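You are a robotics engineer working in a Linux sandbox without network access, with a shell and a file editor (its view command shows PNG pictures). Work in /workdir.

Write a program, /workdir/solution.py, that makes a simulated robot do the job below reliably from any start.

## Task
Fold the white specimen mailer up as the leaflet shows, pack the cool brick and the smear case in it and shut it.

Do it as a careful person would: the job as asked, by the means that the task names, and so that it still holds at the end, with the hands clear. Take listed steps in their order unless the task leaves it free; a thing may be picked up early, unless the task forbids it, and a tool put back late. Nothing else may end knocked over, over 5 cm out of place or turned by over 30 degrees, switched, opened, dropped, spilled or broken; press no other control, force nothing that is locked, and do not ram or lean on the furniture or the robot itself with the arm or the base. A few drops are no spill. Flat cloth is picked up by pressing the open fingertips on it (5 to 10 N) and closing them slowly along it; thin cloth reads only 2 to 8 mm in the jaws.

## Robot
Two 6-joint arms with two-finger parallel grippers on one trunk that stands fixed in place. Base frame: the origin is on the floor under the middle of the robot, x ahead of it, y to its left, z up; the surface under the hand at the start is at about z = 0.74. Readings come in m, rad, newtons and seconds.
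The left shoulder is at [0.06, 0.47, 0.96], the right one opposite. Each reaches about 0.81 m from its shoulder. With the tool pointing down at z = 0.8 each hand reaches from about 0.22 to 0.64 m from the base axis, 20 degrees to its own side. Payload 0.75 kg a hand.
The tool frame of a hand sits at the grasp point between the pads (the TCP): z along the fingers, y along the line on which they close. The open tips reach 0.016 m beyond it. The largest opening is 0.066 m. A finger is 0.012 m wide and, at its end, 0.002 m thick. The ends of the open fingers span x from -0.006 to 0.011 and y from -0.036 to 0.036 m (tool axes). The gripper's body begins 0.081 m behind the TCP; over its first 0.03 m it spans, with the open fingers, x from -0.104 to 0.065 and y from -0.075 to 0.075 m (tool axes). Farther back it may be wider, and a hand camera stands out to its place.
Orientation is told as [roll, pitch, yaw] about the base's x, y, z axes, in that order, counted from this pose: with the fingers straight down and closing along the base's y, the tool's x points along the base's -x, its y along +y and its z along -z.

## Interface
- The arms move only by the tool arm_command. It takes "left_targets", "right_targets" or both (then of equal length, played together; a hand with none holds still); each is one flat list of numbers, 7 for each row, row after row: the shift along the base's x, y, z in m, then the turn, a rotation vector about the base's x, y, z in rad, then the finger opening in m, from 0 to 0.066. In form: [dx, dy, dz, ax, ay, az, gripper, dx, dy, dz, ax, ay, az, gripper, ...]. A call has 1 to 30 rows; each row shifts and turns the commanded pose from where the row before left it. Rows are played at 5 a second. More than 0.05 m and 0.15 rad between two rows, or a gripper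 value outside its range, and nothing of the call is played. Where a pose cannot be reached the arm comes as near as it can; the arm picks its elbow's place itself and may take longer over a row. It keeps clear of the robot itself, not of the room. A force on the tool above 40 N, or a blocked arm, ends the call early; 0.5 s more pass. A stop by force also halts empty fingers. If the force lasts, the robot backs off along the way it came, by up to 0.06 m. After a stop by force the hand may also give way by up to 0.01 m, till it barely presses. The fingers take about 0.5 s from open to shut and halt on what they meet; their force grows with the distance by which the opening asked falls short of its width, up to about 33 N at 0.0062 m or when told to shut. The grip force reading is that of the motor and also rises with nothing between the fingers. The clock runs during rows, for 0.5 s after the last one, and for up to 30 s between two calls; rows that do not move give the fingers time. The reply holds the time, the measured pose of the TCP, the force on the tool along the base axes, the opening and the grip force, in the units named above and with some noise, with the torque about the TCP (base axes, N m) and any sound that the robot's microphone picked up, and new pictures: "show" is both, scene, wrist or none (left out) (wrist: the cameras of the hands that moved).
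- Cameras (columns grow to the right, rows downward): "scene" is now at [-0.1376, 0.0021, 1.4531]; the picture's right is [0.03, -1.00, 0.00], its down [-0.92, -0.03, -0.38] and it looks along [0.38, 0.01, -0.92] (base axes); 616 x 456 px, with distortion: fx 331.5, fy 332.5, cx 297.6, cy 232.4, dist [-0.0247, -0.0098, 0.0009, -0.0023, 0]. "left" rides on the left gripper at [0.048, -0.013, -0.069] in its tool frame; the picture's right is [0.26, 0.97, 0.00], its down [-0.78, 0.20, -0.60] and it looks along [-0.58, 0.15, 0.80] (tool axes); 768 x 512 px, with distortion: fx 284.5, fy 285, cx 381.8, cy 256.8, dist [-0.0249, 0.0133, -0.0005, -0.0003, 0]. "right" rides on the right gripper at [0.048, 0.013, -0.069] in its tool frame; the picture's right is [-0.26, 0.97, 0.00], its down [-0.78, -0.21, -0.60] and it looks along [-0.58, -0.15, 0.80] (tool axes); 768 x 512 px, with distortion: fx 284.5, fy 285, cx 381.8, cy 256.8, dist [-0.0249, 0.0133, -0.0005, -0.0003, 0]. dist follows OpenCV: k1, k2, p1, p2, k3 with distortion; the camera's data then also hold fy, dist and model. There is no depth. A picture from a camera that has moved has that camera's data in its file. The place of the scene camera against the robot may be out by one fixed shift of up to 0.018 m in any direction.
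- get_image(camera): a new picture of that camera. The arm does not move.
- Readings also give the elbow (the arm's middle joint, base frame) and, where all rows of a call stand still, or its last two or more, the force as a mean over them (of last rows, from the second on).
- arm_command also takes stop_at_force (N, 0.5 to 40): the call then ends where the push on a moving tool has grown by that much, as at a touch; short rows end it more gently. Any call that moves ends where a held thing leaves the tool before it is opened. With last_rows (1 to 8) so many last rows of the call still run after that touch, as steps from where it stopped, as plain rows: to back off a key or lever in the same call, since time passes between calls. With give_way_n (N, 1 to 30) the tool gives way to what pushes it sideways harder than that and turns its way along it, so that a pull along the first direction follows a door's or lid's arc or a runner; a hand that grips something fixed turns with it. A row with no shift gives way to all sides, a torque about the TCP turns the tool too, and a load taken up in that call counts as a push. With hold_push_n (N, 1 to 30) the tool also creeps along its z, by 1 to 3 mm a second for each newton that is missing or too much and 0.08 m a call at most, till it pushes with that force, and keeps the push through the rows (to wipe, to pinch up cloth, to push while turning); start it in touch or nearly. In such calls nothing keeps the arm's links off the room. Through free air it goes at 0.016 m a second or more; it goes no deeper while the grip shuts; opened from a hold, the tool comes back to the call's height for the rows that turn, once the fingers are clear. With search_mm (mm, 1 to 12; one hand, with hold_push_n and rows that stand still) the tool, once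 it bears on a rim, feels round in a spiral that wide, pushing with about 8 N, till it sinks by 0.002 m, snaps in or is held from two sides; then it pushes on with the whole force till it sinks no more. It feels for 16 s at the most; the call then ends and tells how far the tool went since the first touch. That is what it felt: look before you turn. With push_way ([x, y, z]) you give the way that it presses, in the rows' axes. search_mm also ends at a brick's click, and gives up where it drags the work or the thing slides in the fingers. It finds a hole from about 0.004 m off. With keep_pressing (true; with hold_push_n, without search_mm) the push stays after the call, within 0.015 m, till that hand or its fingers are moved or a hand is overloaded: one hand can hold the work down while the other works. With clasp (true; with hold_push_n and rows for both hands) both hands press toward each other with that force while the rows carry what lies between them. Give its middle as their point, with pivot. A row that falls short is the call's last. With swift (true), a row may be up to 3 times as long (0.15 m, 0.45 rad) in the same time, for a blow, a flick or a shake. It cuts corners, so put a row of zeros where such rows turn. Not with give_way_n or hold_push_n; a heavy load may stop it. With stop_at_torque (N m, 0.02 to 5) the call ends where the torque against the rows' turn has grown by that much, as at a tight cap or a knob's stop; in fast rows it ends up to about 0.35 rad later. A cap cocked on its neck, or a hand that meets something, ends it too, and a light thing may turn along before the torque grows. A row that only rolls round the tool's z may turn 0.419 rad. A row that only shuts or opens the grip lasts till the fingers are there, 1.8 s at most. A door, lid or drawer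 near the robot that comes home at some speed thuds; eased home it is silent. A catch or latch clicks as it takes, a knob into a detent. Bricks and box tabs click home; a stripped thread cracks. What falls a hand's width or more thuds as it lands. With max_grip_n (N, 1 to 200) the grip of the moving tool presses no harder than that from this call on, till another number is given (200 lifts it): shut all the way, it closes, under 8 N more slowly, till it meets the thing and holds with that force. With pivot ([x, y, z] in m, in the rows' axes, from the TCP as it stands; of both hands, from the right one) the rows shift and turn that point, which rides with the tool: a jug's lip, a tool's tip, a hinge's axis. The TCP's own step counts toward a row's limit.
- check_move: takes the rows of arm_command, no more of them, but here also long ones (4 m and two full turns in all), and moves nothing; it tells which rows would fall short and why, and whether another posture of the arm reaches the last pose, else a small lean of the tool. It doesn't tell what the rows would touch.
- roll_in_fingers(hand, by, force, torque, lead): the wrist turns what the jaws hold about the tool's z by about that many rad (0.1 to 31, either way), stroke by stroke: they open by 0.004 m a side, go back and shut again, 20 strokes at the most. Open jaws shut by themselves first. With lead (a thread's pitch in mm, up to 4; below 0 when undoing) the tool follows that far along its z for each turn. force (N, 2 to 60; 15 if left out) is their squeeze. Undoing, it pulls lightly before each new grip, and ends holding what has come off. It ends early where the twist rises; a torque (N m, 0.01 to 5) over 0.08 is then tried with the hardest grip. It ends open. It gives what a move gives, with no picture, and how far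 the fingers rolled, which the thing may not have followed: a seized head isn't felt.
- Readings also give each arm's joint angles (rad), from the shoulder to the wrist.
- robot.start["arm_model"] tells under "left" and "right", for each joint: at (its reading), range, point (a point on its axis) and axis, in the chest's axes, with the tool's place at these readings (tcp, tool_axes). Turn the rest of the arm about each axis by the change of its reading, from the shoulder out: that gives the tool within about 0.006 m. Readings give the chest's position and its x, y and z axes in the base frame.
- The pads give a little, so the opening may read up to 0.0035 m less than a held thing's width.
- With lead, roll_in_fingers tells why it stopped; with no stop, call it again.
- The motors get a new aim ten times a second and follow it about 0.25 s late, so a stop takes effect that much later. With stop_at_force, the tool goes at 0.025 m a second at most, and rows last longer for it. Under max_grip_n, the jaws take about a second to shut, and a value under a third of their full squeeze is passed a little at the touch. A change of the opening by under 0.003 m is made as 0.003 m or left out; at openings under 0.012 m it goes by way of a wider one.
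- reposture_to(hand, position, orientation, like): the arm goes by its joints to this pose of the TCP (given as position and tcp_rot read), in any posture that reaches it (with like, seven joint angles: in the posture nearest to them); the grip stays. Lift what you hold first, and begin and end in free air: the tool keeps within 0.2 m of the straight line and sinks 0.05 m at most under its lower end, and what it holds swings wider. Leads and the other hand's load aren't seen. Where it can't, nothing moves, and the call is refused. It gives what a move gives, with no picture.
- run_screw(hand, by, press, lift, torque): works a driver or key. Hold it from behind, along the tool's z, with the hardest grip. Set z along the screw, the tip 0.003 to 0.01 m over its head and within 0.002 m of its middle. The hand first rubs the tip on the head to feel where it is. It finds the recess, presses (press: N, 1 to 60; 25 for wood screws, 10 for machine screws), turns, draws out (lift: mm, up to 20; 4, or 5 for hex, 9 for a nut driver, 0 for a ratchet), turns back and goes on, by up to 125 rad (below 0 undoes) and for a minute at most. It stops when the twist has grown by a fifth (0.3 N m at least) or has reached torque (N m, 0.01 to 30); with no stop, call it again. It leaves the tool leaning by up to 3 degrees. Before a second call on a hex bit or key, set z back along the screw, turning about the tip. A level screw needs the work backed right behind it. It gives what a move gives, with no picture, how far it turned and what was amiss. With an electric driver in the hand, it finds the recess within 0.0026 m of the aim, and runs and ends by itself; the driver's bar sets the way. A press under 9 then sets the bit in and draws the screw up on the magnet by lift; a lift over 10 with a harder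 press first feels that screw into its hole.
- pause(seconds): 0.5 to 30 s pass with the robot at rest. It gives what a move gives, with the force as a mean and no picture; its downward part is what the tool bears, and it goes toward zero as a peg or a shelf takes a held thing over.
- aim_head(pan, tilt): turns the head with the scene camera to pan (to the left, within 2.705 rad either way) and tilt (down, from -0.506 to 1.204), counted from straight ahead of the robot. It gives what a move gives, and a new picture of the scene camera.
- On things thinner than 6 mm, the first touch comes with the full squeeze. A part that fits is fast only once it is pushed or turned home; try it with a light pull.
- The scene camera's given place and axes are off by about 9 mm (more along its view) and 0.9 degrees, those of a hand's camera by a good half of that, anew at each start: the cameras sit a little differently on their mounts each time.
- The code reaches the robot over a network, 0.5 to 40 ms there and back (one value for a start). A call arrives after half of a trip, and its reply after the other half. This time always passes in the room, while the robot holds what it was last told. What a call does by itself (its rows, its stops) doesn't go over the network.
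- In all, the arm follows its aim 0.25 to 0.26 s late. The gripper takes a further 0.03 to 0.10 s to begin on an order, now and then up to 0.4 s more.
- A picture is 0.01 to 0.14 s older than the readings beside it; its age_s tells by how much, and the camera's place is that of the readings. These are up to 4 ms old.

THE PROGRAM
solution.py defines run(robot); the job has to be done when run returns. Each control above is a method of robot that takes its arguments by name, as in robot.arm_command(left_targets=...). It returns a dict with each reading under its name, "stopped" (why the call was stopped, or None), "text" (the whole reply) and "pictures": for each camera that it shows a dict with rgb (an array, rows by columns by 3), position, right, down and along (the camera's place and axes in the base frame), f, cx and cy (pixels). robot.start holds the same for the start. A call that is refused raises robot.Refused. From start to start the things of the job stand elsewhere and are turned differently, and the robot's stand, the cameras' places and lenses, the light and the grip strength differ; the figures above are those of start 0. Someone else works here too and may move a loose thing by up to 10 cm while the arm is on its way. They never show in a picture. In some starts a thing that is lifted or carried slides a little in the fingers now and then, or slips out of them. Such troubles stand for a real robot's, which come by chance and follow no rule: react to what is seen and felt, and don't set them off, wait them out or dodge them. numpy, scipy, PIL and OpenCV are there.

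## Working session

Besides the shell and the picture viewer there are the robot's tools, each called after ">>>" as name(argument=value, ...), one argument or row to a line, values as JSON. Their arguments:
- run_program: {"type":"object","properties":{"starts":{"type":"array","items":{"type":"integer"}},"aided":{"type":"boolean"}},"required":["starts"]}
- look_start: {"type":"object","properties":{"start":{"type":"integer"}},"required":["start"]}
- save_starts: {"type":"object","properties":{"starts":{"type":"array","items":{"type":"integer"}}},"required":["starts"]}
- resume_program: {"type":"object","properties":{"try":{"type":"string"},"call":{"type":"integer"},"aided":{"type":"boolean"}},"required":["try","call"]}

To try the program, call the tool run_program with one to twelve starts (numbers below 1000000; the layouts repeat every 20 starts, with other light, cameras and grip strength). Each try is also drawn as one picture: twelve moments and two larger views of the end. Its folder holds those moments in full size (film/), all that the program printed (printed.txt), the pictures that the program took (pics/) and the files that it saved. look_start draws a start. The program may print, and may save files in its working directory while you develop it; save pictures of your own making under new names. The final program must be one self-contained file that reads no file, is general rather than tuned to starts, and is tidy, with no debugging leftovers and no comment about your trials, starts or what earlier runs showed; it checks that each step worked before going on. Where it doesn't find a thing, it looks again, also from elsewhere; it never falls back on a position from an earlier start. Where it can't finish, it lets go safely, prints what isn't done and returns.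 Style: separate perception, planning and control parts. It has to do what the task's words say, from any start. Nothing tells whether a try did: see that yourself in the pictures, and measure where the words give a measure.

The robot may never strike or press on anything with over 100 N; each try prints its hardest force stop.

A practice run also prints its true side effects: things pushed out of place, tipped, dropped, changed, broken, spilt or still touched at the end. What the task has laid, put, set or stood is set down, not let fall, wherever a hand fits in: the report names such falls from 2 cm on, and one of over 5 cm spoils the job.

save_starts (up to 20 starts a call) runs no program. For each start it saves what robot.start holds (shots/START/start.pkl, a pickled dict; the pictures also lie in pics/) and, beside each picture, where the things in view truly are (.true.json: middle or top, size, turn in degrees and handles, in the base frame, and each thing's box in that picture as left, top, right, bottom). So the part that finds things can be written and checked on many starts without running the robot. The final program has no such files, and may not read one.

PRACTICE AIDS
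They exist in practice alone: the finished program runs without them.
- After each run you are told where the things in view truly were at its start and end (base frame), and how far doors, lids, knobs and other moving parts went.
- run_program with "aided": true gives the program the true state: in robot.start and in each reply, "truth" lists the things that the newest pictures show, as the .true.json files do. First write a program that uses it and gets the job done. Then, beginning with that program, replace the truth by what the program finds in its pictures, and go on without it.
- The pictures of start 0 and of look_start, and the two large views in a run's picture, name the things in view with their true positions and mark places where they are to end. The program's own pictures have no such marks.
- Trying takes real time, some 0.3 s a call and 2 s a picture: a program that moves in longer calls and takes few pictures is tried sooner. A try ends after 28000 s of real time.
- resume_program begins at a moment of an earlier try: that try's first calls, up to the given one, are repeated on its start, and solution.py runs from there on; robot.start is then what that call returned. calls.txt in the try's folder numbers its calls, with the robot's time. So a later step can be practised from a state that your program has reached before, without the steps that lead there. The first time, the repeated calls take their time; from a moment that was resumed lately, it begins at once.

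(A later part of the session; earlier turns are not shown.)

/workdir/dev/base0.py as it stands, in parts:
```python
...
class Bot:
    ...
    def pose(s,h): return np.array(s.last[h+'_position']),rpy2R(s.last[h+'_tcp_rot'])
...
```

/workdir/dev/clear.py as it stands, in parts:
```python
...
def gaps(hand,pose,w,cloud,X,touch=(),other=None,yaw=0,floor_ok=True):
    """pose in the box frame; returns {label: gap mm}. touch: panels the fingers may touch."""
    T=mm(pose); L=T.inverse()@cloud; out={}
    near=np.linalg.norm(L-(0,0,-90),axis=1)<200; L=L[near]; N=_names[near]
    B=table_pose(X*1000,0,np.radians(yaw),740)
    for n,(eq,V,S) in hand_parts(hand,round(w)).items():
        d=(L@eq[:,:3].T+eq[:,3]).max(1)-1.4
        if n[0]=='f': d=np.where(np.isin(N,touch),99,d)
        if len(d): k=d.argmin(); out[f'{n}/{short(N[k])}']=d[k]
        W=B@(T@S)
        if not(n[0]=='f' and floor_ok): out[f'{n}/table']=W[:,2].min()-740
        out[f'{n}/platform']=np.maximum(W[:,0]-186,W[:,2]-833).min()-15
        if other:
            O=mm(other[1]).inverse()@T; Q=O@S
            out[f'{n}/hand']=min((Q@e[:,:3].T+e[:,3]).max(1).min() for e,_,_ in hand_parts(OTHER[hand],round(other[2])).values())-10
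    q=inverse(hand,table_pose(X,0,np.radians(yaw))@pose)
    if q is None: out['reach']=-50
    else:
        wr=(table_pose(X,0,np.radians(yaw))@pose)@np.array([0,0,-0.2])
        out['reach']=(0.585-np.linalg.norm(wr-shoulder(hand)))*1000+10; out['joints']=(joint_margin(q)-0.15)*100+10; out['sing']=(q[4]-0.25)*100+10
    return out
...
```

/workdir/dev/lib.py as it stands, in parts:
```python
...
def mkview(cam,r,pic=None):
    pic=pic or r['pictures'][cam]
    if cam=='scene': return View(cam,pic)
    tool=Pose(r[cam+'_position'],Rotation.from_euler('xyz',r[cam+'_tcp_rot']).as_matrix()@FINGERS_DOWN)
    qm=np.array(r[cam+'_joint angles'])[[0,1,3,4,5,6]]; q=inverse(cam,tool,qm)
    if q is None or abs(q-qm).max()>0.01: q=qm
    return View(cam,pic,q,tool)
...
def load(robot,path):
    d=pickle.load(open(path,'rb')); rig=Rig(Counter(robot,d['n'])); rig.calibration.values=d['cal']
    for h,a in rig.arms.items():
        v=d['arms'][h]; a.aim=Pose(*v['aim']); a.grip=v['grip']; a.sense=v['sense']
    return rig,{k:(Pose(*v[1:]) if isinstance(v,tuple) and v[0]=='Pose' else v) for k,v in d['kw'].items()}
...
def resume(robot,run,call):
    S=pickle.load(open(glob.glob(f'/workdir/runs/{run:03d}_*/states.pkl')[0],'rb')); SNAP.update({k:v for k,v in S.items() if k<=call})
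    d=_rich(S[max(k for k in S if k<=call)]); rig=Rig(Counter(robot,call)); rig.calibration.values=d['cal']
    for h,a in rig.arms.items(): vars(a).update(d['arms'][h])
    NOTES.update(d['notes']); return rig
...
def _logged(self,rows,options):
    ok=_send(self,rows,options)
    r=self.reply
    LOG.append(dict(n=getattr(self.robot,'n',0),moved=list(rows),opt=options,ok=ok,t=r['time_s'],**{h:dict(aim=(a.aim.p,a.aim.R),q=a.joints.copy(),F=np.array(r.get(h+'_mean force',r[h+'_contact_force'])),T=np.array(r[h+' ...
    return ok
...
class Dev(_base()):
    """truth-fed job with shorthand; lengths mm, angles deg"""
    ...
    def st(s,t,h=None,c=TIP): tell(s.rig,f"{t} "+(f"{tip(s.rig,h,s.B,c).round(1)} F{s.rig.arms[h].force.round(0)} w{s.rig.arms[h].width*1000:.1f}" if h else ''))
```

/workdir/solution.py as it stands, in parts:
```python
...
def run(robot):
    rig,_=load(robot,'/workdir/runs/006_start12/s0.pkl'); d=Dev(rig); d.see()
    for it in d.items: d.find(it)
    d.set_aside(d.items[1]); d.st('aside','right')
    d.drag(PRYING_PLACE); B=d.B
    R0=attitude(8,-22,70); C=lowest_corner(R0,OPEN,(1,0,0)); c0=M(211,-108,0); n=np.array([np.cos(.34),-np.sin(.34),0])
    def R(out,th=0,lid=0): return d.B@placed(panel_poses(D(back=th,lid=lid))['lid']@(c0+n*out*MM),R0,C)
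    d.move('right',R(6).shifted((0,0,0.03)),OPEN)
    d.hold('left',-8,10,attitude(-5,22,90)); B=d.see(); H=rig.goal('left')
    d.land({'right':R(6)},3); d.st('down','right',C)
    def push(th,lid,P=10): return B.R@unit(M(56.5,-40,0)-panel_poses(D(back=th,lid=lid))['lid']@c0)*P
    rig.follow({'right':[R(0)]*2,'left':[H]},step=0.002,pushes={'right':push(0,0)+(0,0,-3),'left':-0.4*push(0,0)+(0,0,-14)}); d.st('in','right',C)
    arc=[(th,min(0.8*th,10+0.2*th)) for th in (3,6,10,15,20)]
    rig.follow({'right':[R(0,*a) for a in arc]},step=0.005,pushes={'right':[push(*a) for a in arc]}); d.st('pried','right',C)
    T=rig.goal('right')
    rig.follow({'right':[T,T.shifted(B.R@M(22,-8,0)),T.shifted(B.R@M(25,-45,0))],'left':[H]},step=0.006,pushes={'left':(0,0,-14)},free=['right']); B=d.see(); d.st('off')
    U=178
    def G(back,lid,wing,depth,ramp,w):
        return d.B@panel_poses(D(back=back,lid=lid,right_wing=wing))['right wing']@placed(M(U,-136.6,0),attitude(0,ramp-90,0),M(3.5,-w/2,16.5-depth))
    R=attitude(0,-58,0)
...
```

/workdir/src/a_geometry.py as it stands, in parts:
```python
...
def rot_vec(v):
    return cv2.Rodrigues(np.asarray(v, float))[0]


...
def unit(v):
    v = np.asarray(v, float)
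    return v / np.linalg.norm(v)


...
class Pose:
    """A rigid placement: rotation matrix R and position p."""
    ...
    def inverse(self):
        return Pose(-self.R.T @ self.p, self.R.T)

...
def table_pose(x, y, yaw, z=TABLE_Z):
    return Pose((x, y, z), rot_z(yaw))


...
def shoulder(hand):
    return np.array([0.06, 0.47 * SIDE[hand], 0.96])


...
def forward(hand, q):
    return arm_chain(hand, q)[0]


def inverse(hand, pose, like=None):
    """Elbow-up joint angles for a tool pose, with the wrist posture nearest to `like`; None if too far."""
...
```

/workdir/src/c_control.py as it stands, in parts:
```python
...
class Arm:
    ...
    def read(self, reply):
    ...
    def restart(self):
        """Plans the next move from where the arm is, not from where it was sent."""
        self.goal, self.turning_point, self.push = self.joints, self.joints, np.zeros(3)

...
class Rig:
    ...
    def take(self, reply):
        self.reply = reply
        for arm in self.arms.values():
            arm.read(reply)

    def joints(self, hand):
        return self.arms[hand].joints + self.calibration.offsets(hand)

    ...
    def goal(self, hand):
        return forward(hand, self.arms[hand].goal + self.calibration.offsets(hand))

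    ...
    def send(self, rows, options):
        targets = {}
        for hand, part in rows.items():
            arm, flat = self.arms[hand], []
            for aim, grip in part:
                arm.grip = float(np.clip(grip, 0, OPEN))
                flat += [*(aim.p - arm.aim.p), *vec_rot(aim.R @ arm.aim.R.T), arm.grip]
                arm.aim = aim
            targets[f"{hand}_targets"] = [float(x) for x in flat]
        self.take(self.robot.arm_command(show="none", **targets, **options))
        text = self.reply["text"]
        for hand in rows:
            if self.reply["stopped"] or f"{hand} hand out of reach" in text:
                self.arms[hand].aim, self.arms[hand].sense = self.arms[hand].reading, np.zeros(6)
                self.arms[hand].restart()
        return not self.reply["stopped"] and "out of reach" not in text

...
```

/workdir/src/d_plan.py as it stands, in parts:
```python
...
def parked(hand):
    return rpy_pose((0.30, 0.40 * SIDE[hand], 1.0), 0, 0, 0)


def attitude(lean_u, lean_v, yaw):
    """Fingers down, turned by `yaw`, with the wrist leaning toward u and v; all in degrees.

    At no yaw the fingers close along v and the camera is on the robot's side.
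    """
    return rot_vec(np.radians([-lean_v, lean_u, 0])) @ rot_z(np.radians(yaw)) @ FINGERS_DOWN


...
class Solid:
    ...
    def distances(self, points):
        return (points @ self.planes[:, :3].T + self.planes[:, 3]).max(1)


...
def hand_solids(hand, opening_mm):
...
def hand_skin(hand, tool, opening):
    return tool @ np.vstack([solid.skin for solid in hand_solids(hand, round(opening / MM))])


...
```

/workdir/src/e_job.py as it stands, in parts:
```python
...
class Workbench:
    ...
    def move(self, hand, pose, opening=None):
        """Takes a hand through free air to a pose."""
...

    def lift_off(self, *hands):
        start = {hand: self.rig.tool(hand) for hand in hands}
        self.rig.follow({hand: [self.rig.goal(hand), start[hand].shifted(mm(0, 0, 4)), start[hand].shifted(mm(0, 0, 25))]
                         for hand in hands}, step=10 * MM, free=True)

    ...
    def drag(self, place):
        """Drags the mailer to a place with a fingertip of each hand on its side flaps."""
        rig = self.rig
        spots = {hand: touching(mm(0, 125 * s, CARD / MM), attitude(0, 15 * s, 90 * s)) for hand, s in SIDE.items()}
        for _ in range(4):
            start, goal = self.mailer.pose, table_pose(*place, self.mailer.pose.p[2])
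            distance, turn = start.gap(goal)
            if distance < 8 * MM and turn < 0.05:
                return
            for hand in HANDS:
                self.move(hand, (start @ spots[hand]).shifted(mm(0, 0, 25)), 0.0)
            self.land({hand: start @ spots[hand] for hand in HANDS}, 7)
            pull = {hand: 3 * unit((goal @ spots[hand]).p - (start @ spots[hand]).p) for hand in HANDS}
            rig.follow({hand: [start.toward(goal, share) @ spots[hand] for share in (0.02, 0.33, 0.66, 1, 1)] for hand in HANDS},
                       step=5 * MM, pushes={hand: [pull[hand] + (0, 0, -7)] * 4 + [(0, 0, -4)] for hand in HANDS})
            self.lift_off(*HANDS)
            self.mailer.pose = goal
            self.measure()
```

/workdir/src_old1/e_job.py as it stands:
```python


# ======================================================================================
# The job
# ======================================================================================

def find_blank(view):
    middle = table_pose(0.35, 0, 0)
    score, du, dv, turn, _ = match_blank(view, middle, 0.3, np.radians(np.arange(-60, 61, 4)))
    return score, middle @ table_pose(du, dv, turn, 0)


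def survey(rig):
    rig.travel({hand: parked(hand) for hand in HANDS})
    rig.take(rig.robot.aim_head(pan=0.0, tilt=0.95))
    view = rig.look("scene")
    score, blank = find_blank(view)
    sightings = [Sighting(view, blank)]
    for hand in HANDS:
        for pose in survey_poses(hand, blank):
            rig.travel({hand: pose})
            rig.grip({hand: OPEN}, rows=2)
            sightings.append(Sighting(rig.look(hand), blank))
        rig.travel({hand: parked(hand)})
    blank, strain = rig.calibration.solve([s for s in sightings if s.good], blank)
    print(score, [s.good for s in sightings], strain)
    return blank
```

>>> resume_program(
  try="runs/006_start12",
  call=49,
  aided=true,
)

```text
start 12: the program crashed; ended at 76 s after 0 calls; force stops 0; side effects: none; picture: runs/040_start12/film.png
truly, at the start (base frame, m): white specimen mailer middle [0.336, 0.004, 0.741], turned -88.0 degrees; cool brick middle [0.305, 0.377, 0.748], turned -115.0 degrees; white specimen mailer inside top [0.34, 0.004, 0.743], turned -88.0 degrees; smear case middle [0.434, -0.285, 0.748], turned 118.0 degrees; white specimen mailer left inner wall middle [0.328, 0.195, 0.741], turned to 0.0 degrees (shut 90.0, open 0.0); white specimen mailer left wall top middle [0.329, 0.164, 0.741], turned to 0.0 degrees (shut 90.0, open 0.0); white specimen mailer left outer wall middle [0.331, 0.131, 0.741], turned to -0.0 degrees (shut 90.0, open 0.0); white specimen mailer left back ear middle [0.415, 0.127, 0.741], turned to 0.0 degrees (shut 90.0, open 0.0); white specimen mailer left front ear middle [0.247, 0.12, 0.741], turned to -0.0 degrees (shut 90.0, open 0.0); white specimen mailer left lid wing middle [0.502, 0.119, 0.741], turned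 to 0.0 degrees (shut 90.0, open 0.0); white specimen mailer right front ear middle [0.257, -0.119, 0.741], turned to -0.0 degrees (shut 90.0, open 0.0); white specimen mailer back wall middle [0.421, 0.007, 0.741], turned to -0.0 degrees (shut 90.0, open 0.0); white specimen mailer right outer wall middle [0.341, -0.123, 0.741], turned to -0.0 degrees (shut 90.0, open 0.0); white specimen mailer front wall middle [0.251, 0.0, 0.741], turned to 0.0 degrees (shut 90.0, open 0.0); white specimen mailer right wall top middle [0.342, -0.156, 0.741], turned to 0.0 degrees (shut 90.0, open 0.0); white specimen mailer right inner wall middle [0.344, -0.188, 0.741], turned to 0.0 degrees (shut 90.0, open 0.0)
truly, at the end (base frame, m): white specimen mailer middle [0.336, 0.004, 0.741], turned -88.0 degrees; cool brick middle [0.305, 0.377, 0.748], turned -115.0 degrees; white specimen mailer inside top [0.34, 0.004, 0.743], turned -88.0 degrees; smear case middle [0.434, -0.285, 0.748], turned 118.0 degrees; white specimen mailer left inner wall middle [0.328, 0.195, 0.741], turned to 0.0 degrees (shut 90.0, open 0.0); white specimen mailer right inner wall middle [0.344, -0.188, 0.741], turned to 0.0 degrees (shut 90.0, open 0.0); white specimen mailer left wall top middle [0.329, 0.164, 0.741], turned to 0.0 degrees (shut 90.0, open 0.0); white specimen mailer right wall top middle [0.342, -0.156, 0.741], turned to 0.0 degrees (shut 90.0, open 0.0); white specimen mailer left outer wall middle [0.331, 0.131, 0.741], turned to -0.0 degrees (shut 90.0, open 0.0); white specimen mailer right outer wall middle [0.341, -0.123, 0.741], turned to -0.0 degrees (shut 90.0, open 0.0); white specimen mailer right front ear middle [0.257, -0.119, 0.741], turned to -0.0 degrees (shut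 90.0, open 0.0); white specimen mailer left front ear middle [0.247, 0.12, 0.741], turned to -0.0 degrees (shut 90.0, open 0.0); white specimen mailer left back ear middle [0.415, 0.127, 0.741], turned to 0.0 degrees (shut 90.0, open 0.0); white specimen mailer right back ear middle [0.425, -0.112, 0.741], turned to 0.0 degrees (shut 90.0, open 0.0); white specimen mailer left lid wing middle [0.502, 0.119, 0.741], turned to 0.0 degrees (shut 90.0, open 0.0)
truly, parts that move: white specimen mailer left inner wall turns from 90 (shut) to 0 (open) degrees: 0 at the start, 0 to 0 on the way, 0 at the end; white specimen mailer left wall top turns from 90 (shut) to 0 (open) degrees: 0 at the start, 0 to 0 on the way, 0 at the end; white specimen mailer left outer wall turns from 90 (shut) to 0 (open) degrees: -0 at the start, -0 to -0 on the way, -0 at the end; white specimen mailer left back ear turns from 90 (shut) to 0 (open) degrees: 0 at the start, 0 to 0 on the way, 0 at the end; white specimen mailer left front ear turns from 90 (shut) to 0 (open) degrees: -0 at the start, -0 to -0 on the way, -0 at the end; white specimen mailer left lid wing turns from 90 (shut) to 0 (open) degrees: 0 at the start, 0 to 0 on the way, 0 at the end; white specimen mailer right front ear turns from 90 (shut) to 0 (open) degrees: -0 at the start, -0 to -0 on the way, -0 at the end; white specimen mailer back wall turns from 90 (shut) to 0 (open) degrees: -0 at the start, -0 to -0 on the way, -0 at the end
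Traceback (most recent call last):
  File "solution.py", line 3, in run
    rig,_=load(robot,'/workdir/runs/006_start12/s0.pkl'); d=Dev(rig); d.see()
                                                            ~~~^^^^^
  File "<string>", line 122, in __init__
  File "/workdir/src/e_job.py", line 17, in __init__
    self.items = [Item("cool brick", mm(100, 52, 16)), Item("smear case", mm(84, 40, 16))]
                                     ~~^^^^^^^^^^^^^
TypeError: mm() takes 1 positional argument but 3 were given
```

```bash
cd /workdir; sed -i 's/\bmm(/_mm(/g' dev/clear.py; cat > dev/dry.py <<'E'
"""dry run of solution.py on a kinematic stand-in: python3 dev/dry.py"""
import os,sys,time; os.makedirs('/tmp/dry',exist_ok=True); os.chdir('/tmp/dry')
G={'__name__':'dry'}; exec(compile(open(sys.argv[1] if len(sys.argv)>1 else '/workdir/solution.py').read(),'solution.py','exec'),G); globals().update({k:v for k,v in G.items() if k!='__name__'})
class Mock:
    class Refused(Exception): pass
    def __init__(s): s.pose={h:parked(h) for h in HANDS}; s.w={h:OPEN for h in HANDS}; s.q={h:None for h in HANDS}; s.t=0; s.start=s.reply()
    def reply(s,**k):
        r=dict(time_s=s.t,stopped=None,text='',truth=[],pictures={},**k)
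        for h in HANDS:
            q=inverse(h,s.pose[h],s.q[h]); s.q[h]=q
            r.update({h+'_position':s.pose[h].p,h+'_tcp_rot':Rotation.from_matrix(s.pose[h].R@FINGERS_DOWN).as_euler('xyz'),h+'_joint angles':np.insert(q,2,0),h+'_width':max(s.w[h],0.002),h+'_contact_force':np.zeros(3),h+'_torque':np.zeros(3),h+'_grip_force':0})
        return r
    def arm_command(s,**k):
        for h in HANDS:
            for row in np.reshape(k.get(h+'_targets',[]),(-1,7)):
                assert np.linalg.norm(row[:3])<=0.05 and np.linalg.norm(row[3:6])<=0.15
                s.pose[h]=Pose(s.pose[h].p+row[:3],rot_vec(row[3:6])@s.pose[h].R); s.w[h]=row[6]
        s.t+=1; return s.reply()
    def pause(s,**k): return s.reply()
    def aim_head(s,**k): return s.reply()
m=Mock()
Arm.SAG=Arm.DRAG=Arm.DRAG_BY_LOAD=np.zeros(6); Arm.STIFFNESS=np.full(6,1e9)
def adopt(rig):
    for h,a in rig.arms.items():
        m.pose[h]=a.aim; m.w[h]=a.grip; m.q[h]=None
    rig.take(m.reply())
    for a in rig.arms.values(): a.restart()
_res,_load=G['resume'],G['load']
def resume2(*a): rig=_res(*a); adopt(rig); return rig
def load2(*a): rig,k=_load(*a); adopt(rig); return rig,k
G['resume'],G['load']=resume2,load2
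G['snap']=G['tell']=lambda *a,**k:None
def meas(s,*a,**k):
    if s.mailer.pose is None: s.mailer.pose=table_pose(0.3375,0.004,0.04,0.7404)
    return s.mailer.pose
Dev.measure=Dev.see=meas; Dev.st=lambda *a,**k:None
def find(s,it,cam=None):
    if it.pose is None: it.pose={'cool brick':table_pose(0.305,0.377,np.radians(-115)),'smear case':table_pose(0.434,-0.285,np.radians(118))}[it.name]
Dev.find=find; Rig.look=lambda s,c:None
_play=Rig.play
def play(s,paths,grips=None,*a,**k):
    import traceback
    where=[f'{f.name}:{f.lineno}' for f in traceback.extract_stack() if 'solution' in f.filename or 'job' in f.filename][-2:]
    for h,p in paths.items():
        g=np.broadcast_to((grips or {}).get(h,s.arms[h].grip),len(p)); q=np.array(p); msg=[]
        if q[:,4].min()<0.22: msg.append(f'pitch {q[:,4].min():.2f}')
        if min(map(joint_margin,q))<0.1: msg.append(f'margin {min(map(joint_margin,q)):.2f} {q[np.argmin(list(map(joint_margin,q)))]}')
        far=max(np.linalg.norm(forward(h,x)@(0,0,-0.2)-shoulder(h)) for x in q)
        if far>0.585: msg.append(f'reach {far:.3f}')
        o=OTHER[h]; og=[]
        for i,(x,w) in enumerate(zip(q,g)):
            T=forward(h,x); S=T@np.vstack([b.skin for b in hand_solids(h,round(w*1000))[2:]]); A=hand_skin(h,T,w)
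            oq=paths[o][min(i,len(paths[o])-1)] if o in paths else s.joints(o); L=forward(o,oq).inverse()@A
            og.append((S[:,2].min()-0.74,np.maximum(A[:,0]-PLATFORM_FRONT,A[:,2]-PLATFORM_TOP).min(),((LEAFLET_FOOT-A[:,0])*0.87+(A[:,2]-0.74)*0.48).min(),min(b.distances(L).min() for b in hand_solids(o,round(s.arms[o].grip*1000)))-0.012))
        for n,v in zip(('table','platform','leaflet','hand'),np.min(og,0)):
            if v<0.007: msg.append(f'{n} {v*1000:.0f}')
        if msg: print('  !',where,h,*msg)
    return _play(s,paths,grips,*a,**k)
Rig.play=play
t=time.time(); G['run'](m); print('dry ok',m.t,'calls',round(time.time()-t,1),'s')
E
python3 dev/dry.py
```

```text
  ! ['run:6', 'drag:109'] right platform -17
  ! ['drag:111', 'lift_off:56'] right platform -17
  ! ['run:9', 'move:33'] right platform 1
dry ok 41 calls 0.5 s
```

```bash
cd /workdir; sed -i 's/touching(mm(0, 125 \* s, CARD \/ MM), attitude(0, 15 \* s, 90 \* s))/touching(mm(30, 125 * s, CARD \/ MM), attitude(8, 15 * s, 90 * s))/' src/e_job.py; python3 dev/dry.py
```

```text
dry ok 41 calls 0.5 s
```

>>> resume_program(
  try="runs/006_start12",
  call=49,
  aided=true,
)

```text
start 12: the program ran to its end; ended at 166 s after 51 calls; force stops 1, the hardest at 40 N; side effects: post box is still touched; picture: runs/041_start12/film.png
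truly, at the start (base frame, m): white specimen mailer middle [0.336, 0.004, 0.741], turned -88.0 degrees; cool brick middle [0.305, 0.377, 0.748], turned -115.0 degrees; white specimen mailer inside top [0.34, 0.004, 0.743], turned -88.0 degrees; smear case middle [0.434, -0.285, 0.748], turned 118.0 degrees; white specimen mailer left inner wall middle [0.328, 0.195, 0.741], turned to 0.0 degrees (shut 90.0, open 0.0); white specimen mailer left wall top middle [0.329, 0.164, 0.741], turned to 0.0 degrees (shut 90.0, open 0.0); white specimen mailer left outer wall middle [0.331, 0.131, 0.741], turned to -0.0 degrees (shut 90.0, open 0.0); white specimen mailer left back ear middle [0.415, 0.127, 0.741], turned to 0.0 degrees (shut 90.0, open 0.0); white specimen mailer left front ear middle [0.247, 0.12, 0.741], turned to -0.0 degrees (shut 90.0, open 0.0); white specimen mailer left lid wing middle [0.502, 0.119, 0.741], turned to 0.0 degrees (shut 90.0, open 0.0); white specimen mailer right front ear middle [0.257, -0.119, 0.741], turned to -0.0 degrees (shut 90.0, open 0.0); white specimen mailer back wall middle [0.421, 0.007, 0.741], turned to -0.0 degrees (shut 90.0, open 0.0); white specimen mailer right outer wall middle [0.341, -0.123, 0.741], turned to -0.0 degrees (shut 90.0, open 0.0); white specimen mailer front wall middle [0.251, 0.0, 0.741], turned to 0.0 degrees (shut 90.0, open 0.0); white specimen mailer right wall top middle [0.342, -0.156, 0.741], turned to 0.0 degrees (shut 90.0, open 0.0); white specimen mailer right inner wall middle [0.344, -0.188, 0.741], turned to 0.0 degrees (shut 90.0, open 0.0)
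truly, at the end (base frame, m): white specimen mailer middle [0.303, 0.024, 0.741], turned -101.0 degrees; cool brick middle [0.305, 0.377, 0.748], turned -115.0 degrees; white specimen mailer inside top [0.307, 0.023, 0.743], turned -101.0 degrees; smear case middle [0.363, -0.47, 0.748], turned -180.0 degrees; white specimen mailer front wall middle [0.22, 0.039, 0.742], turned to 0.0 degrees (shut 90.0, open 0.0); white specimen mailer back wall middle [0.388, 0.008, 0.741], turned to -0.0 degrees (shut 90.0, open 0.0); white specimen mailer right lid wing middle [0.451, -0.114, 0.742], turned to 0.4 degrees (shut 90.0, open 0.0); white specimen mailer right back ear middle [0.364, -0.11, 0.742], turned to 0.0 degrees (shut 90.0, open 0.0); white specimen mailer left outer wall middle [0.327, 0.149, 0.742], turned to 0.0 degrees (shut 90.0, open 0.0); white specimen mailer left front ear middle [0.243, 0.157, 0.742], turned to 0.0 degrees (shut 90.0, open 0.0); white specimen mailer left back ear middle [0.408, 0.126, 0.742], turned to 0.0 degrees (shut 90.0, open 0.0); white specimen mailer left wall top middle [0.333, 0.181, 0.742], turned to 0.1 degrees (shut 90.0, open 0.0); white specimen mailer right outer wall middle [0.28, -0.102, 0.742], turned to 0.0 degrees (shut 90.0, open 0.0); white specimen mailer right front ear middle [0.199, -0.079, 0.742], turned to 0.0 degrees (shut 90.0, open 0.0); white specimen mailer lid middle [0.47, -0.008, 0.741], turned to -0.0 degrees (shut 90.0, open 0.0); white specimen mailer right wall top middle [0.274, -0.134, 0.742], turned to 0.1 degrees (shut 90.0, open 0.0)
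truly, parts that move: white specimen mailer left inner wall turns from 90 (shut) to 0 (open) degrees: 0 at the start, 0 to 0 on the way, -0 at the end; white specimen mailer left wall top turns from 90 (shut) to 0 (open) degrees: 0 at the start, 0 to 0.1 on the way, 0.1 at the end; white specimen mailer left outer wall turns from 90 (shut) to 0 (open) degrees: -0 at the start, -0 to -0 on the way, 0 at the end; white specimen mailer left back ear turns from 90 (shut) to 0 (open) degrees: 0 at the start, 0 to 0 on the way, 0 at the end; white specimen mailer left front ear turns from 90 (shut) to 0 (open) degrees: -0 at the start, -0 to -0 on the way, 0 at the end; white specimen mailer left lid wing turns from 90 (shut) to 0 (open) degrees: 0 at the start, 0 to 0 on the way, 0 at the end; white specimen mailer right front ear turns from 90 (shut) to 0 (open) degrees: -0 at the start, -0 to -0 on the way, 0 at the end; white specimen mailer back wall turns from 90 (shut) to 0 (open) degrees: -0 at the start, -0 to -0 on the way, -0 at the end
box [337.5   4. ] 2.3
#63 aside [   5.1 -475.4   51.4] F[ 1.  0. -3.] w65.9  n12 [336, 4, 741] -88.0 
box [312.3  19.2] -13.2
box [312.7  18.6] -13.1
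#77 down [ 217.6 -111.9    0.9] F[-3. -3. 14.] w65.1  n12 [311, 19, 741] -103.0 
#78 in [ 210.7 -109.2    1.2] F[17. -3. -1.] w65.9  n12 [311, 19, 741] -103.0 
#79 pried [ 208.5 -108.8    4. ] F[-3. -2.  1.] w65.9  n12 [308, 20, 742] -103.0  stops so far: 1, the hardest at 40 N stopped in row 2 (left hand): the force on the tool passed its limit at 40 N (the readings are from after the stop); the commanded pose is now the measured one
box [305.5  22.4] -13.7
#81 off   n12 [304, 22, 741] -104.0  stops so far: 1, the hardest at 40 N
#84 low [ 178.1 -143.1    2.2] F[-5. -2.  5.] w65.5  n12 [304, 22, 741] -104.0  stops so far: 1, the hardest at 40 N
#85 under [ 183.2 -127.1    2.3] F[-3. -3.  3.] w65.9  n12 [304, 23, 741] -101.0  stops so far: 1, the hardest at 40 N
#86 (5, 12, 5, 17, 25, 66) [ 169.8 -105.4   46.5] F[ 3.  1. -3.] w65.9  n12 [304, 24, 741] -101.0  stops so far: 1, the hardest at 40 N
#87 (12, 15, 8, 20, 15, 66) [ 160.  -105.6   68.9] F[ 3.  1. -3.] w65.9  n12 [304, 24, 741] -101.0  stops so far: 1, the hardest at 40 N
#88 (20, 18, 10, 25, 8, 66) [ 143.5 -103.1   84.4] F[ 2.  1. -4.] w65.9  n12 [304, 24, 741] -101.0  stops so far: 1, the hardest at 40 N
#89 (26, 18, 10, 30, 0, 26) [ 145.5 -106.8   80.3] F[-3. -2.  2.] w25.7  n12 [304, 24, 741] -101.0  stops so far: 1, the hardest at 40 N
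#90 (32, 16, 8, 30, 0, 8) [ 146.1 -108.2   81.9] F[-2. -0.  2.] w7.0  n12 [304, 24, 741] -101.0  stops so far: 1, the hardest at 40 N
#91 pinch [ 146.3 -108.2   81.8] F[-1. -1.  1.] w0.0  n12 [304, 24, 741] -101.0  stops so far: 1, the hardest at 40 N
#92 (45, 10) [ 138.7 -107.5   90.9] F[-2. -0.  2.] w0.0  n12 [304, 24, 741] -101.0  stops so far: 1, the hardest at 40 N
#93 (55, 25) [ 121.1 -107.8  104.4] F[ 2.  1. -4.] w0.0  n12 [304, 24, 741] -101.0  stops so far: 1, the hardest at 40 N
#94 (65, 30) [ 102.8 -107.1  114.9] F[ 2.  0. -3.] w0.0  n12 [304, 24, 741] -101.0  stops so far: 1, the hardest at 40 N
#95 (76, 30) [  79.4 -107.2  120. ] F[ 1.  2. -4.] w0.0  n12 [304, 24, 741] -101.0  stops so far: 1, the hardest at 40 N
#97 (60, 10) [ 112.6 -107.7  109. ] F[-2. -2.  2.] w0.0  n12 [303, 24, 741] -101.0  stops so far: 1, the hardest at 40 N
#98 (45, 0) [ 139.4 -107.    90.5] F[-2. -1.  2.] w0.0  n12 [303, 24, 741] -101.0  stops so far: 1, the hardest at 40 N
```

```bash
cd /workdir; cat > /tmp/t.py <<'E'
exec(open('/workdir/dev/lib.py').read())
import sys
for run,a,b in ((41,64,81),(36,63,77)):
  L=pickle.load(open(glob.glob(f'runs/{run:03d}_*/log.pkl')[0],'rb'))
  for e in L:
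    if a<=e['n']<=b:
        h=e['left']; aim=Pose(*h['aim']); q=h['q']; P=forward('left',q); qa=inverse('left',aim,q)
        print(run,e['n'],e['moved'],'F',h['F'].round(0),'tip',((P@TIP-(0,0,0.74))*1000).round(1),'aim-pos',((aim@TIP-P@TIP)*1000).round(1),'dq',((qa-q)*1000).round(0),h['sense'])
E
python3 /tmp/t.py
```

```text
41 64 ['left'] F [-3.  2.  1.] tip [357.6 127.6  37.1] aim-pos [ 6.7 -2.7 -2.9] dq [  1.   2.   7.   1. -49.  -4.] [ 1.  1. -1.  1. -1.  1.]
41 65 ['right'] F [-3.  3.  1.] tip [357.6 127.5  37. ] aim-pos [ 4.7 -5.1  4.7] dq [  2.  -5. -10.   2. -10.   2.] [ 1.  1. -1.  1. -1.  1.]
41 66 ['left', 'right'] F [ 1. -1.  2.] tip [361.  131.6   9.6] aim-pos [ 0.5 -1.5  1.3] dq [  4.  -6.   5.  -2. -13.  11.] [-1.  1.  1.  1. -1. -1.]
41 67 ['left', 'right'] F [ 1. -0. 16.] tip [361.2 132.2   3.2] aim-pos [-4.9  2.1 -5.1] dq [  5.   6.   9.  -4.  -4. -10.] [ 1.  1.  1. -1. -1.  1.]
41 68 ['left', 'right'] F [-2.  4.  7.] tip [370.7 138.4   3.4] aim-pos [-5.6 -7.   1.4] dq [17. -0. -4.  7.  4. -5.] [ 1.  1. -1.  1.  1. -1.]
41 69 ['left', 'right'] F [ 2. -2. -3.] tip [374.  138.2  30. ] aim-pos [ 6.1 -5.4 17.1] dq [  2. -33.  -9.  -5.   5.   2.] [-1. -1. -1. -1.  1.  1.]
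41 71 ['right'] F [ 1. -1. -3.] tip [373.9 138.3  30.2] aim-pos [ 8.9 -5.6 18.5] dq [ -2. -34. -12.  -1.   3.   1.] [-1. -1. -1. -1.  1.  1.]
41 72 ['left'] F [ 3. -4. -3.] tip [301.7  30.7  27.6] aim-pos [ 4.6 -5.6 18.3] dq [ -1. -38.   6.   9. -12.  -7.] [ 1. -1.  1.  1. -1.  1.]
41 73 ['left'] F [ 0. -1.  2.] tip [303.6  33.3   8.7] aim-pos [ 2.  -2.8  3.1] dq [ 1. -3. -7. -6. -1. 12.] [-1.  1.  1.  1. -1. -1.]
41 74 ['left'] F [ 2. -2. 18.] tip [304.   33.5   3.9] aim-pos [-10.5  10.5 -16.4] dq [  4.  24.  15.  -5.  12. -10.] [ 1.  1.  1. -1.  1.  1.]
41 76 ['right'] F [ 2. -2. 19.] tip [304.   33.5   3.9] aim-pos [-10.5  10.5 -16.4] dq [ 4. 24. 15. -5. 12. -8.] [ 1.  1.  1. -1.  1.  1.]
41 77 ['right'] F [ 3. -4. 16.] tip [304.   33.6   3.8] aim-pos [-10.5  10.4 -16.4] dq [ 5. 24. 15. -8. 12. -3.] [ 1.  1.  1. -1.  1.  1.]
41 78 ['right', 'left'] F [-10.  12.  26.] tip [303.8  33.5   3.8] aim-pos [ 7.3  4.4 -8.4] dq [-15.  21.  -6.  -2. -10.  -9.] [-1.  1. -1. -1. -1.  1.]
41 79 ['right'] F [ 0.  0. -1.] tip [304.   33.2   4.9] aim-pos [ 7.2  4.7 -9.5] dq [-14.  23.  -7.  -8. -10.  -5.] [-1.  1. -1. -1. -1.  1.]
41 80 ['right', 'left'] F [ 4. -3.  5.] tip [298.8  36.3   4.2] aim-pos [ -5.3   7.7 -16.7] dq [ 2. 31.  5. -9. -2. -4.] [ 1.  1.  1. -1.  1.  1.]
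36 63 ['right'] F [ 1.  0. -3.] tip [334.5 140.2  33.5] aim-pos [ 6.6 -7.1 15.8] dq [  2. -30. -12.  -3.   3.   4.] [ 1. -1. -1. -1.  1.  1.]
36 64 ['right'] F [ 1. -0. -3.] tip [334.5 140.2  33.5] aim-pos [ 6.6 -7.1 15.8] dq [  2. -30. -12.  -3.   3.   4.] [ 1. -1. -1. -1.  1.  1.]
36 65 ['left'] F [-2.  2.  2.] tip [307.5  35.8  34.7] aim-pos [ 4.8 -7.6  6.3] dq [  3.  -2. -18.  -5.  -9.   7.] [ 1.  1. -1.  1. -1.  1.]
36 66 ['left'] F [-1.  2.  2.] tip [309.1  34.1  24. ] aim-pos [ 3.1 -5.9  6.9] dq [ -2.  -4. -16.  11.   7. -13.] [ 1.  1. -1.  1. -1. -1.]
36 67 ['left'] F [-2.  3.  2.] tip [308.6  35.1   8.3] aim-pos [ 5.8 -5.7  7.4] dq [ -3.  -7. -13.   3.  -4.   0.] [-1.  1. -1.  1. -1. -1.]
36 68 ['left'] F [-2.  2.  2.] tip [308.9  34.    4.3] aim-pos [ 4.9 -3.7  5. ] dq [ -3.  -4. -10.  -1.  -3.   4.] [-1.  1. -1.  1. -1. -1.]
36 69 ['left'] F [ 2. -4. 16.] tip [308.9  34.3   3.9] aim-pos [ -8.   14.5 -16.4] dq [ -3.  20.  21. -19.  13.   6.] [-1.  1.  1. -1.  1. -1.]
36 71 ['right'] F [ 2. -4. 17.] tip [308.9  34.3   3.8] aim-pos [ -8.   14.4 -16.3] dq [ -3.  20.  21. -20.  12.   8.] [-1.  1.  1. -1.  1. -1.]
36 72 ['right'] F [ 1. -4. 17.] tip [308.9  34.3   3.8] aim-pos [ -7.9  14.4 -16.2] dq [ -3.  19.  22. -17.  11.   8.] [-1.  1.  1. -1.  1. -1.]
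36 73 ['right'] F [ 2. -5. 15.] tip [309.   34.4   3.8] aim-pos [ -8.   14.4 -16.2] dq [ -3.  19.  22. -18.  11.   9.] [-1.  1.  1. -1.  1. -1.]
36 74 ['right'] F [ 2. -5. 16.] tip [309.   34.4   3.8] aim-pos [ -8.   14.3 -16.2] dq [ -2.  19.  22. -18.  11.   9.] [-1.  1.  1. -1.  1. -1.]
36 75 ['right', 'left'] F [-10.  10.  23.] tip [308.9  34.3   3.8] aim-pos [ 7.3  7.1 -8.3] dq [-16.  16.   3.  -9. -14.   1.] [-1.  1. -1. -1. -1. -1.]
36 76 ['right'] F [-10.  12.  26.] tip [308.6  34.9   3.9] aim-pos [ 7.6  6.6 -8.4] dq [-15.  16.   3. -11. -19.   3.] [-1.  1. -1. -1. -1. -1.]
36 77 ['right'] F [-10.  11.  25.] tip [308.6  34.8   3.9] aim-pos [ 7.6  6.6 -8.4] dq [-15.  16.   3. -11. -19.   3.] [-1.  1. -1. -1. -1. -1.]
```

```bash
cd /workdir; python3 - <<'E'
p='src/e_job.py'; s=open(p).read()
s=s.replace('''    def lift_off(self''','''    def brace(self, hand, push, force=14):
        """What a holding hand must push with to stay put against the other's push: its arm is soft sideways."""
        sideways = unit(np.cross((0, 0, 1), self.rig.goal(hand).p - shoulder(hand)))
        return -0.45 * (push @ sideways) * sideways + (0, 0, -force)

    def lift_off(self''')
open(p,'w').write(s)
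s=open('solution.py').read()
a=s.index("    rig,_=load"); b=s.index("    R0=attitude(8")
s=s[:a]+"    rig=resume(robot,41,77); d=Dev(rig); B=d.B; H=rig.goal('left')\n"+s[b:]
a=s.index("    d.move('right',R(6)"); b=s.index("    def push(")
s=s[:a]+s[b:]
s=s.replace("'left':-0.4*push(0,0)+(0,0,-14)}); d.st('in','right',C)","'left':d.brace('left',push(0,0))}); d.st('in','left')")
open('solution.py','w').write(s)
E
python3 dev/dry.py
```

```text
dry ok 19 calls 0.2 s
```

>>> resume_program(
  try="runs/041_start12",
  call=77,
  aided=true,
)

```text
start 12: the program ran to its end; ended at 170 s after 23 calls; force stops 0; side effects: post box is still touched; post box right dust is still touched; picture: runs/042_start12/film.png
truly, at the start (base frame, m): white specimen mailer middle [0.336, 0.004, 0.741], turned -88.0 degrees; cool brick middle [0.305, 0.377, 0.748], turned -115.0 degrees; white specimen mailer inside top [0.34, 0.004, 0.743], turned -88.0 degrees; smear case middle [0.434, -0.285, 0.748], turned 118.0 degrees; white specimen mailer left inner wall middle [0.328, 0.195, 0.741], turned to 0.0 degrees (shut 90.0, open 0.0); white specimen mailer left wall top middle [0.329, 0.164, 0.741], turned to 0.0 degrees (shut 90.0, open 0.0); white specimen mailer left outer wall middle [0.331, 0.131, 0.741], turned to -0.0 degrees (shut 90.0, open 0.0); white specimen mailer left back ear middle [0.415, 0.127, 0.741], turned to 0.0 degrees (shut 90.0, open 0.0); white specimen mailer left front ear middle [0.247, 0.12, 0.741], turned to -0.0 degrees (shut 90.0, open 0.0); white specimen mailer left lid wing middle [0.502, 0.119, 0.741], turned to 0.0 degrees (shut 90.0, open 0.0); white specimen mailer right front ear middle [0.257, -0.119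, 0.741], turned to -0.0 degrees (shut 90.0, open 0.0); white specimen mailer back wall middle [0.421, 0.007, 0.741], turned to -0.0 degrees (shut 90.0, open 0.0); white specimen mailer right outer wall middle [0.341, -0.123, 0.741], turned to -0.0 degrees (shut 90.0, open 0.0); white specimen mailer front wall middle [0.251, 0.0, 0.741], turned to 0.0 degrees (shut 90.0, open 0.0); white specimen mailer right wall top middle [0.342, -0.156, 0.741], turned to 0.0 degrees (shut 90.0, open 0.0); white specimen mailer right inner wall middle [0.344, -0.188, 0.741], turned to 0.0 degrees (shut 90.0, open 0.0)
truly, at the end (base frame, m): white specimen mailer middle [0.309, 0.021, 0.741], turned -104.0 degrees; cool brick middle [0.305, 0.377, 0.748], turned -115.0 degrees; white specimen mailer inside top [0.313, 0.02, 0.743], turned -104.0 degrees; smear case middle [0.363, -0.47, 0.748], turned -180.0 degrees; white specimen mailer right lid wing middle [0.417, -0.117, 0.822], turned to 1.0 degrees (shut 90.0, open 0.0); white specimen mailer front wall middle [0.227, 0.04, 0.742], turned to 0.0 degrees (shut 90.0, open 0.0); white specimen mailer back wall middle [0.386, 0.002, 0.761], turned to 41.3 degrees (shut 90.0, open 0.0); white specimen mailer right back ear middle [0.356, -0.114, 0.76], turned to 0.0 degrees (shut 90.0, open 0.0); white specimen mailer left outer wall middle [0.339, 0.144, 0.742], turned to 0.1 degrees (shut 90.0, open 0.0); white specimen mailer left front ear middle [0.256, 0.157, 0.742], turned to 0.0 degrees (shut 90.0, open 0.0); white specimen mailer lid middle [0.442, -0.011, 0.821], turned to 7.3 degrees (shut 90.0, open 0.0); white specimen mailer left back ear middle [0.413, 0.119, 0.76], turned to 0.0 degrees (shut 90.0, open 0.0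); white specimen mailer left wall top middle [0.347, 0.176, 0.742], turned to 0.1 degrees (shut 90.0, open 0.0); white specimen mailer tuck flap middle [0.494, -0.024, 0.881], turned to -0.0 degrees (shut 90.0, open 0.0); white specimen mailer right outer wall middle [0.28, -0.103, 0.742], turned to 0.0 degrees (shut 90.0, open 0.0); white specimen mailer right front ear middle [0.2, -0.076, 0.742], turned to 0.0 degrees (shut 90.0, open 0.0)
truly, parts that move: white specimen mailer left inner wall turns from 90 (shut) to 0 (open) degrees: 0 at the start, 0 to 0 on the way, -0 at the end; white specimen mailer left wall top turns from 90 (shut) to 0 (open) degrees: 0 at the start, 0 to 0.1 on the way, 0.1 at the end; white specimen mailer left outer wall turns from 90 (shut) to 0 (open) degrees: -0 at the start, -0 to 0.1 on the way, 0.1 at the end; white specimen mailer left back ear turns from 90 (shut) to 0 (open) degrees: 0 at the start, 0 to 0 on the way, 0 at the end; white specimen mailer left front ear turns from 90 (shut) to 0 (open) degrees: -0 at the start, -0 to -0 on the way, 0 at the end; white specimen mailer left lid wing turns from 90 (shut) to 0 (open) degrees: 0 at the start, 0 to 0 on the way, 0 at the end; white specimen mailer right front ear turns from 90 (shut) to 0 (open) degrees: -0 at the start, -0 to -0 on the way, 0 at the end; white specimen mailer back wall turns from 90 (shut) to 0 (open) degrees: -0 at the start, -0 to 75.2 on the way, 41.3 at the end
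#78 in [-9.6 13.6  5.2] F[-2. -0. 26.] w0.0  n12 [310, 20, 741] -103.0 
#79 pried [ 186.  -109.1   71.8] F[12. -4.  1.] w65.9 back=11.1 lid=24.7 RW=11.9 n12 [309, 21, 741] -104.0 
box [310.7  20.6] -13.8
#81 off  lid=5.4 n12 [309, 21, 741] -104.0 
#84 low [ 179.3 -143.4    2.8] F[-2. -1.  2.] w65.9 lid=5.4 n12 [309, 21, 741] -104.0 
#85 under [ 182.  -126.7    2.2] F[-5. -5.  5.] w65.5 lid=6.5 n12 [309, 21, 741] -104.0 
#86 (5, 12, 5, 17, 25, 66) [ 171.2 -107.2   44.1] F[ 3. -0. -4.] w65.9 back=3.1 lid=10.3 RW=5.2 n12 [309, 21, 741] -104.0 
#87 (12, 15, 8, 20, 15, 66) [ 160.7 -107.6   65.7] F[ 2.  0. -5.] w65.9 back=8.8 lid=14.5 RW=10.8 n12 [309, 21, 741] -104.0 
#88 (20, 18, 10, 25, 8, 66) [ 147.8 -107.1   80.9] F[ 3. -2. -6.] w65.9 back=13.3 lid=17.8 RW=18.1 n12 [309, 21, 741] -104.0 
#89 (26, 18, 10, 30, 0, 26) [ 150.2 -109.8   78.8] F[-1. -3.  1.] w26.5 back=19.4 lid=21.6 RW=16.4 n12 [309, 21, 741] -104.0 
#90 (32, 16, 8, 30, 0, 8) [ 150.2 -110.9   79.7] F[-0. -2. -1.] w7.4 back=23.8 lid=21.9 RW=16.6 n12 [309, 21, 741] -104.0 
#91 pinch [ 151.4 -111.8   79.9] F[-1. -3.  1.] w2.0 back=26.6 lid=21.0 RW=9.6 n12 [309, 21, 741] -104.0 
#92 (45, 10) [ 147.8 -112.4   87.4] F[ 1. -3. -0.] w2.0 back=39.5 lid=6.2 RW=2.9 n12 [309, 21, 741] -104.0 
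#93 (55, 25) [ 133.5 -114.9   98.8] F[  6.   0. -10.] w3.5 back=53.3 lid=-5.4 RW=2.8 n12 [308, 20, 741] -104.0 
#94 (65, 30) [ 118.7 -114.8  108.8] F[ 6. -1. -9.] w3.9 back=64.2 lid=-10.6 RW=2.8 n12 [308, 20, 741] -104.0 
#95 (76, 30) [  97.4 -114.8  118.6] F[ 7. -2. -5.] w4.3 back=75.1 lid=-10.2 RW=2.4 n12 [308, 20, 741] -104.0 
#97 (60, 10) [ 122.8 -114.3  106.6] F[-2. -7.  3.] w2.0 back=57.4 RW=1.7 n12 [308, 20, 741] -104.0 
#98 (45, 0) [ 145.8 -111.8   90.3] F[-4. -6.  4.] w2.0 back=41.3 lid=7.3 RW=1.0 n12 [309, 21, 741] -104.0
```

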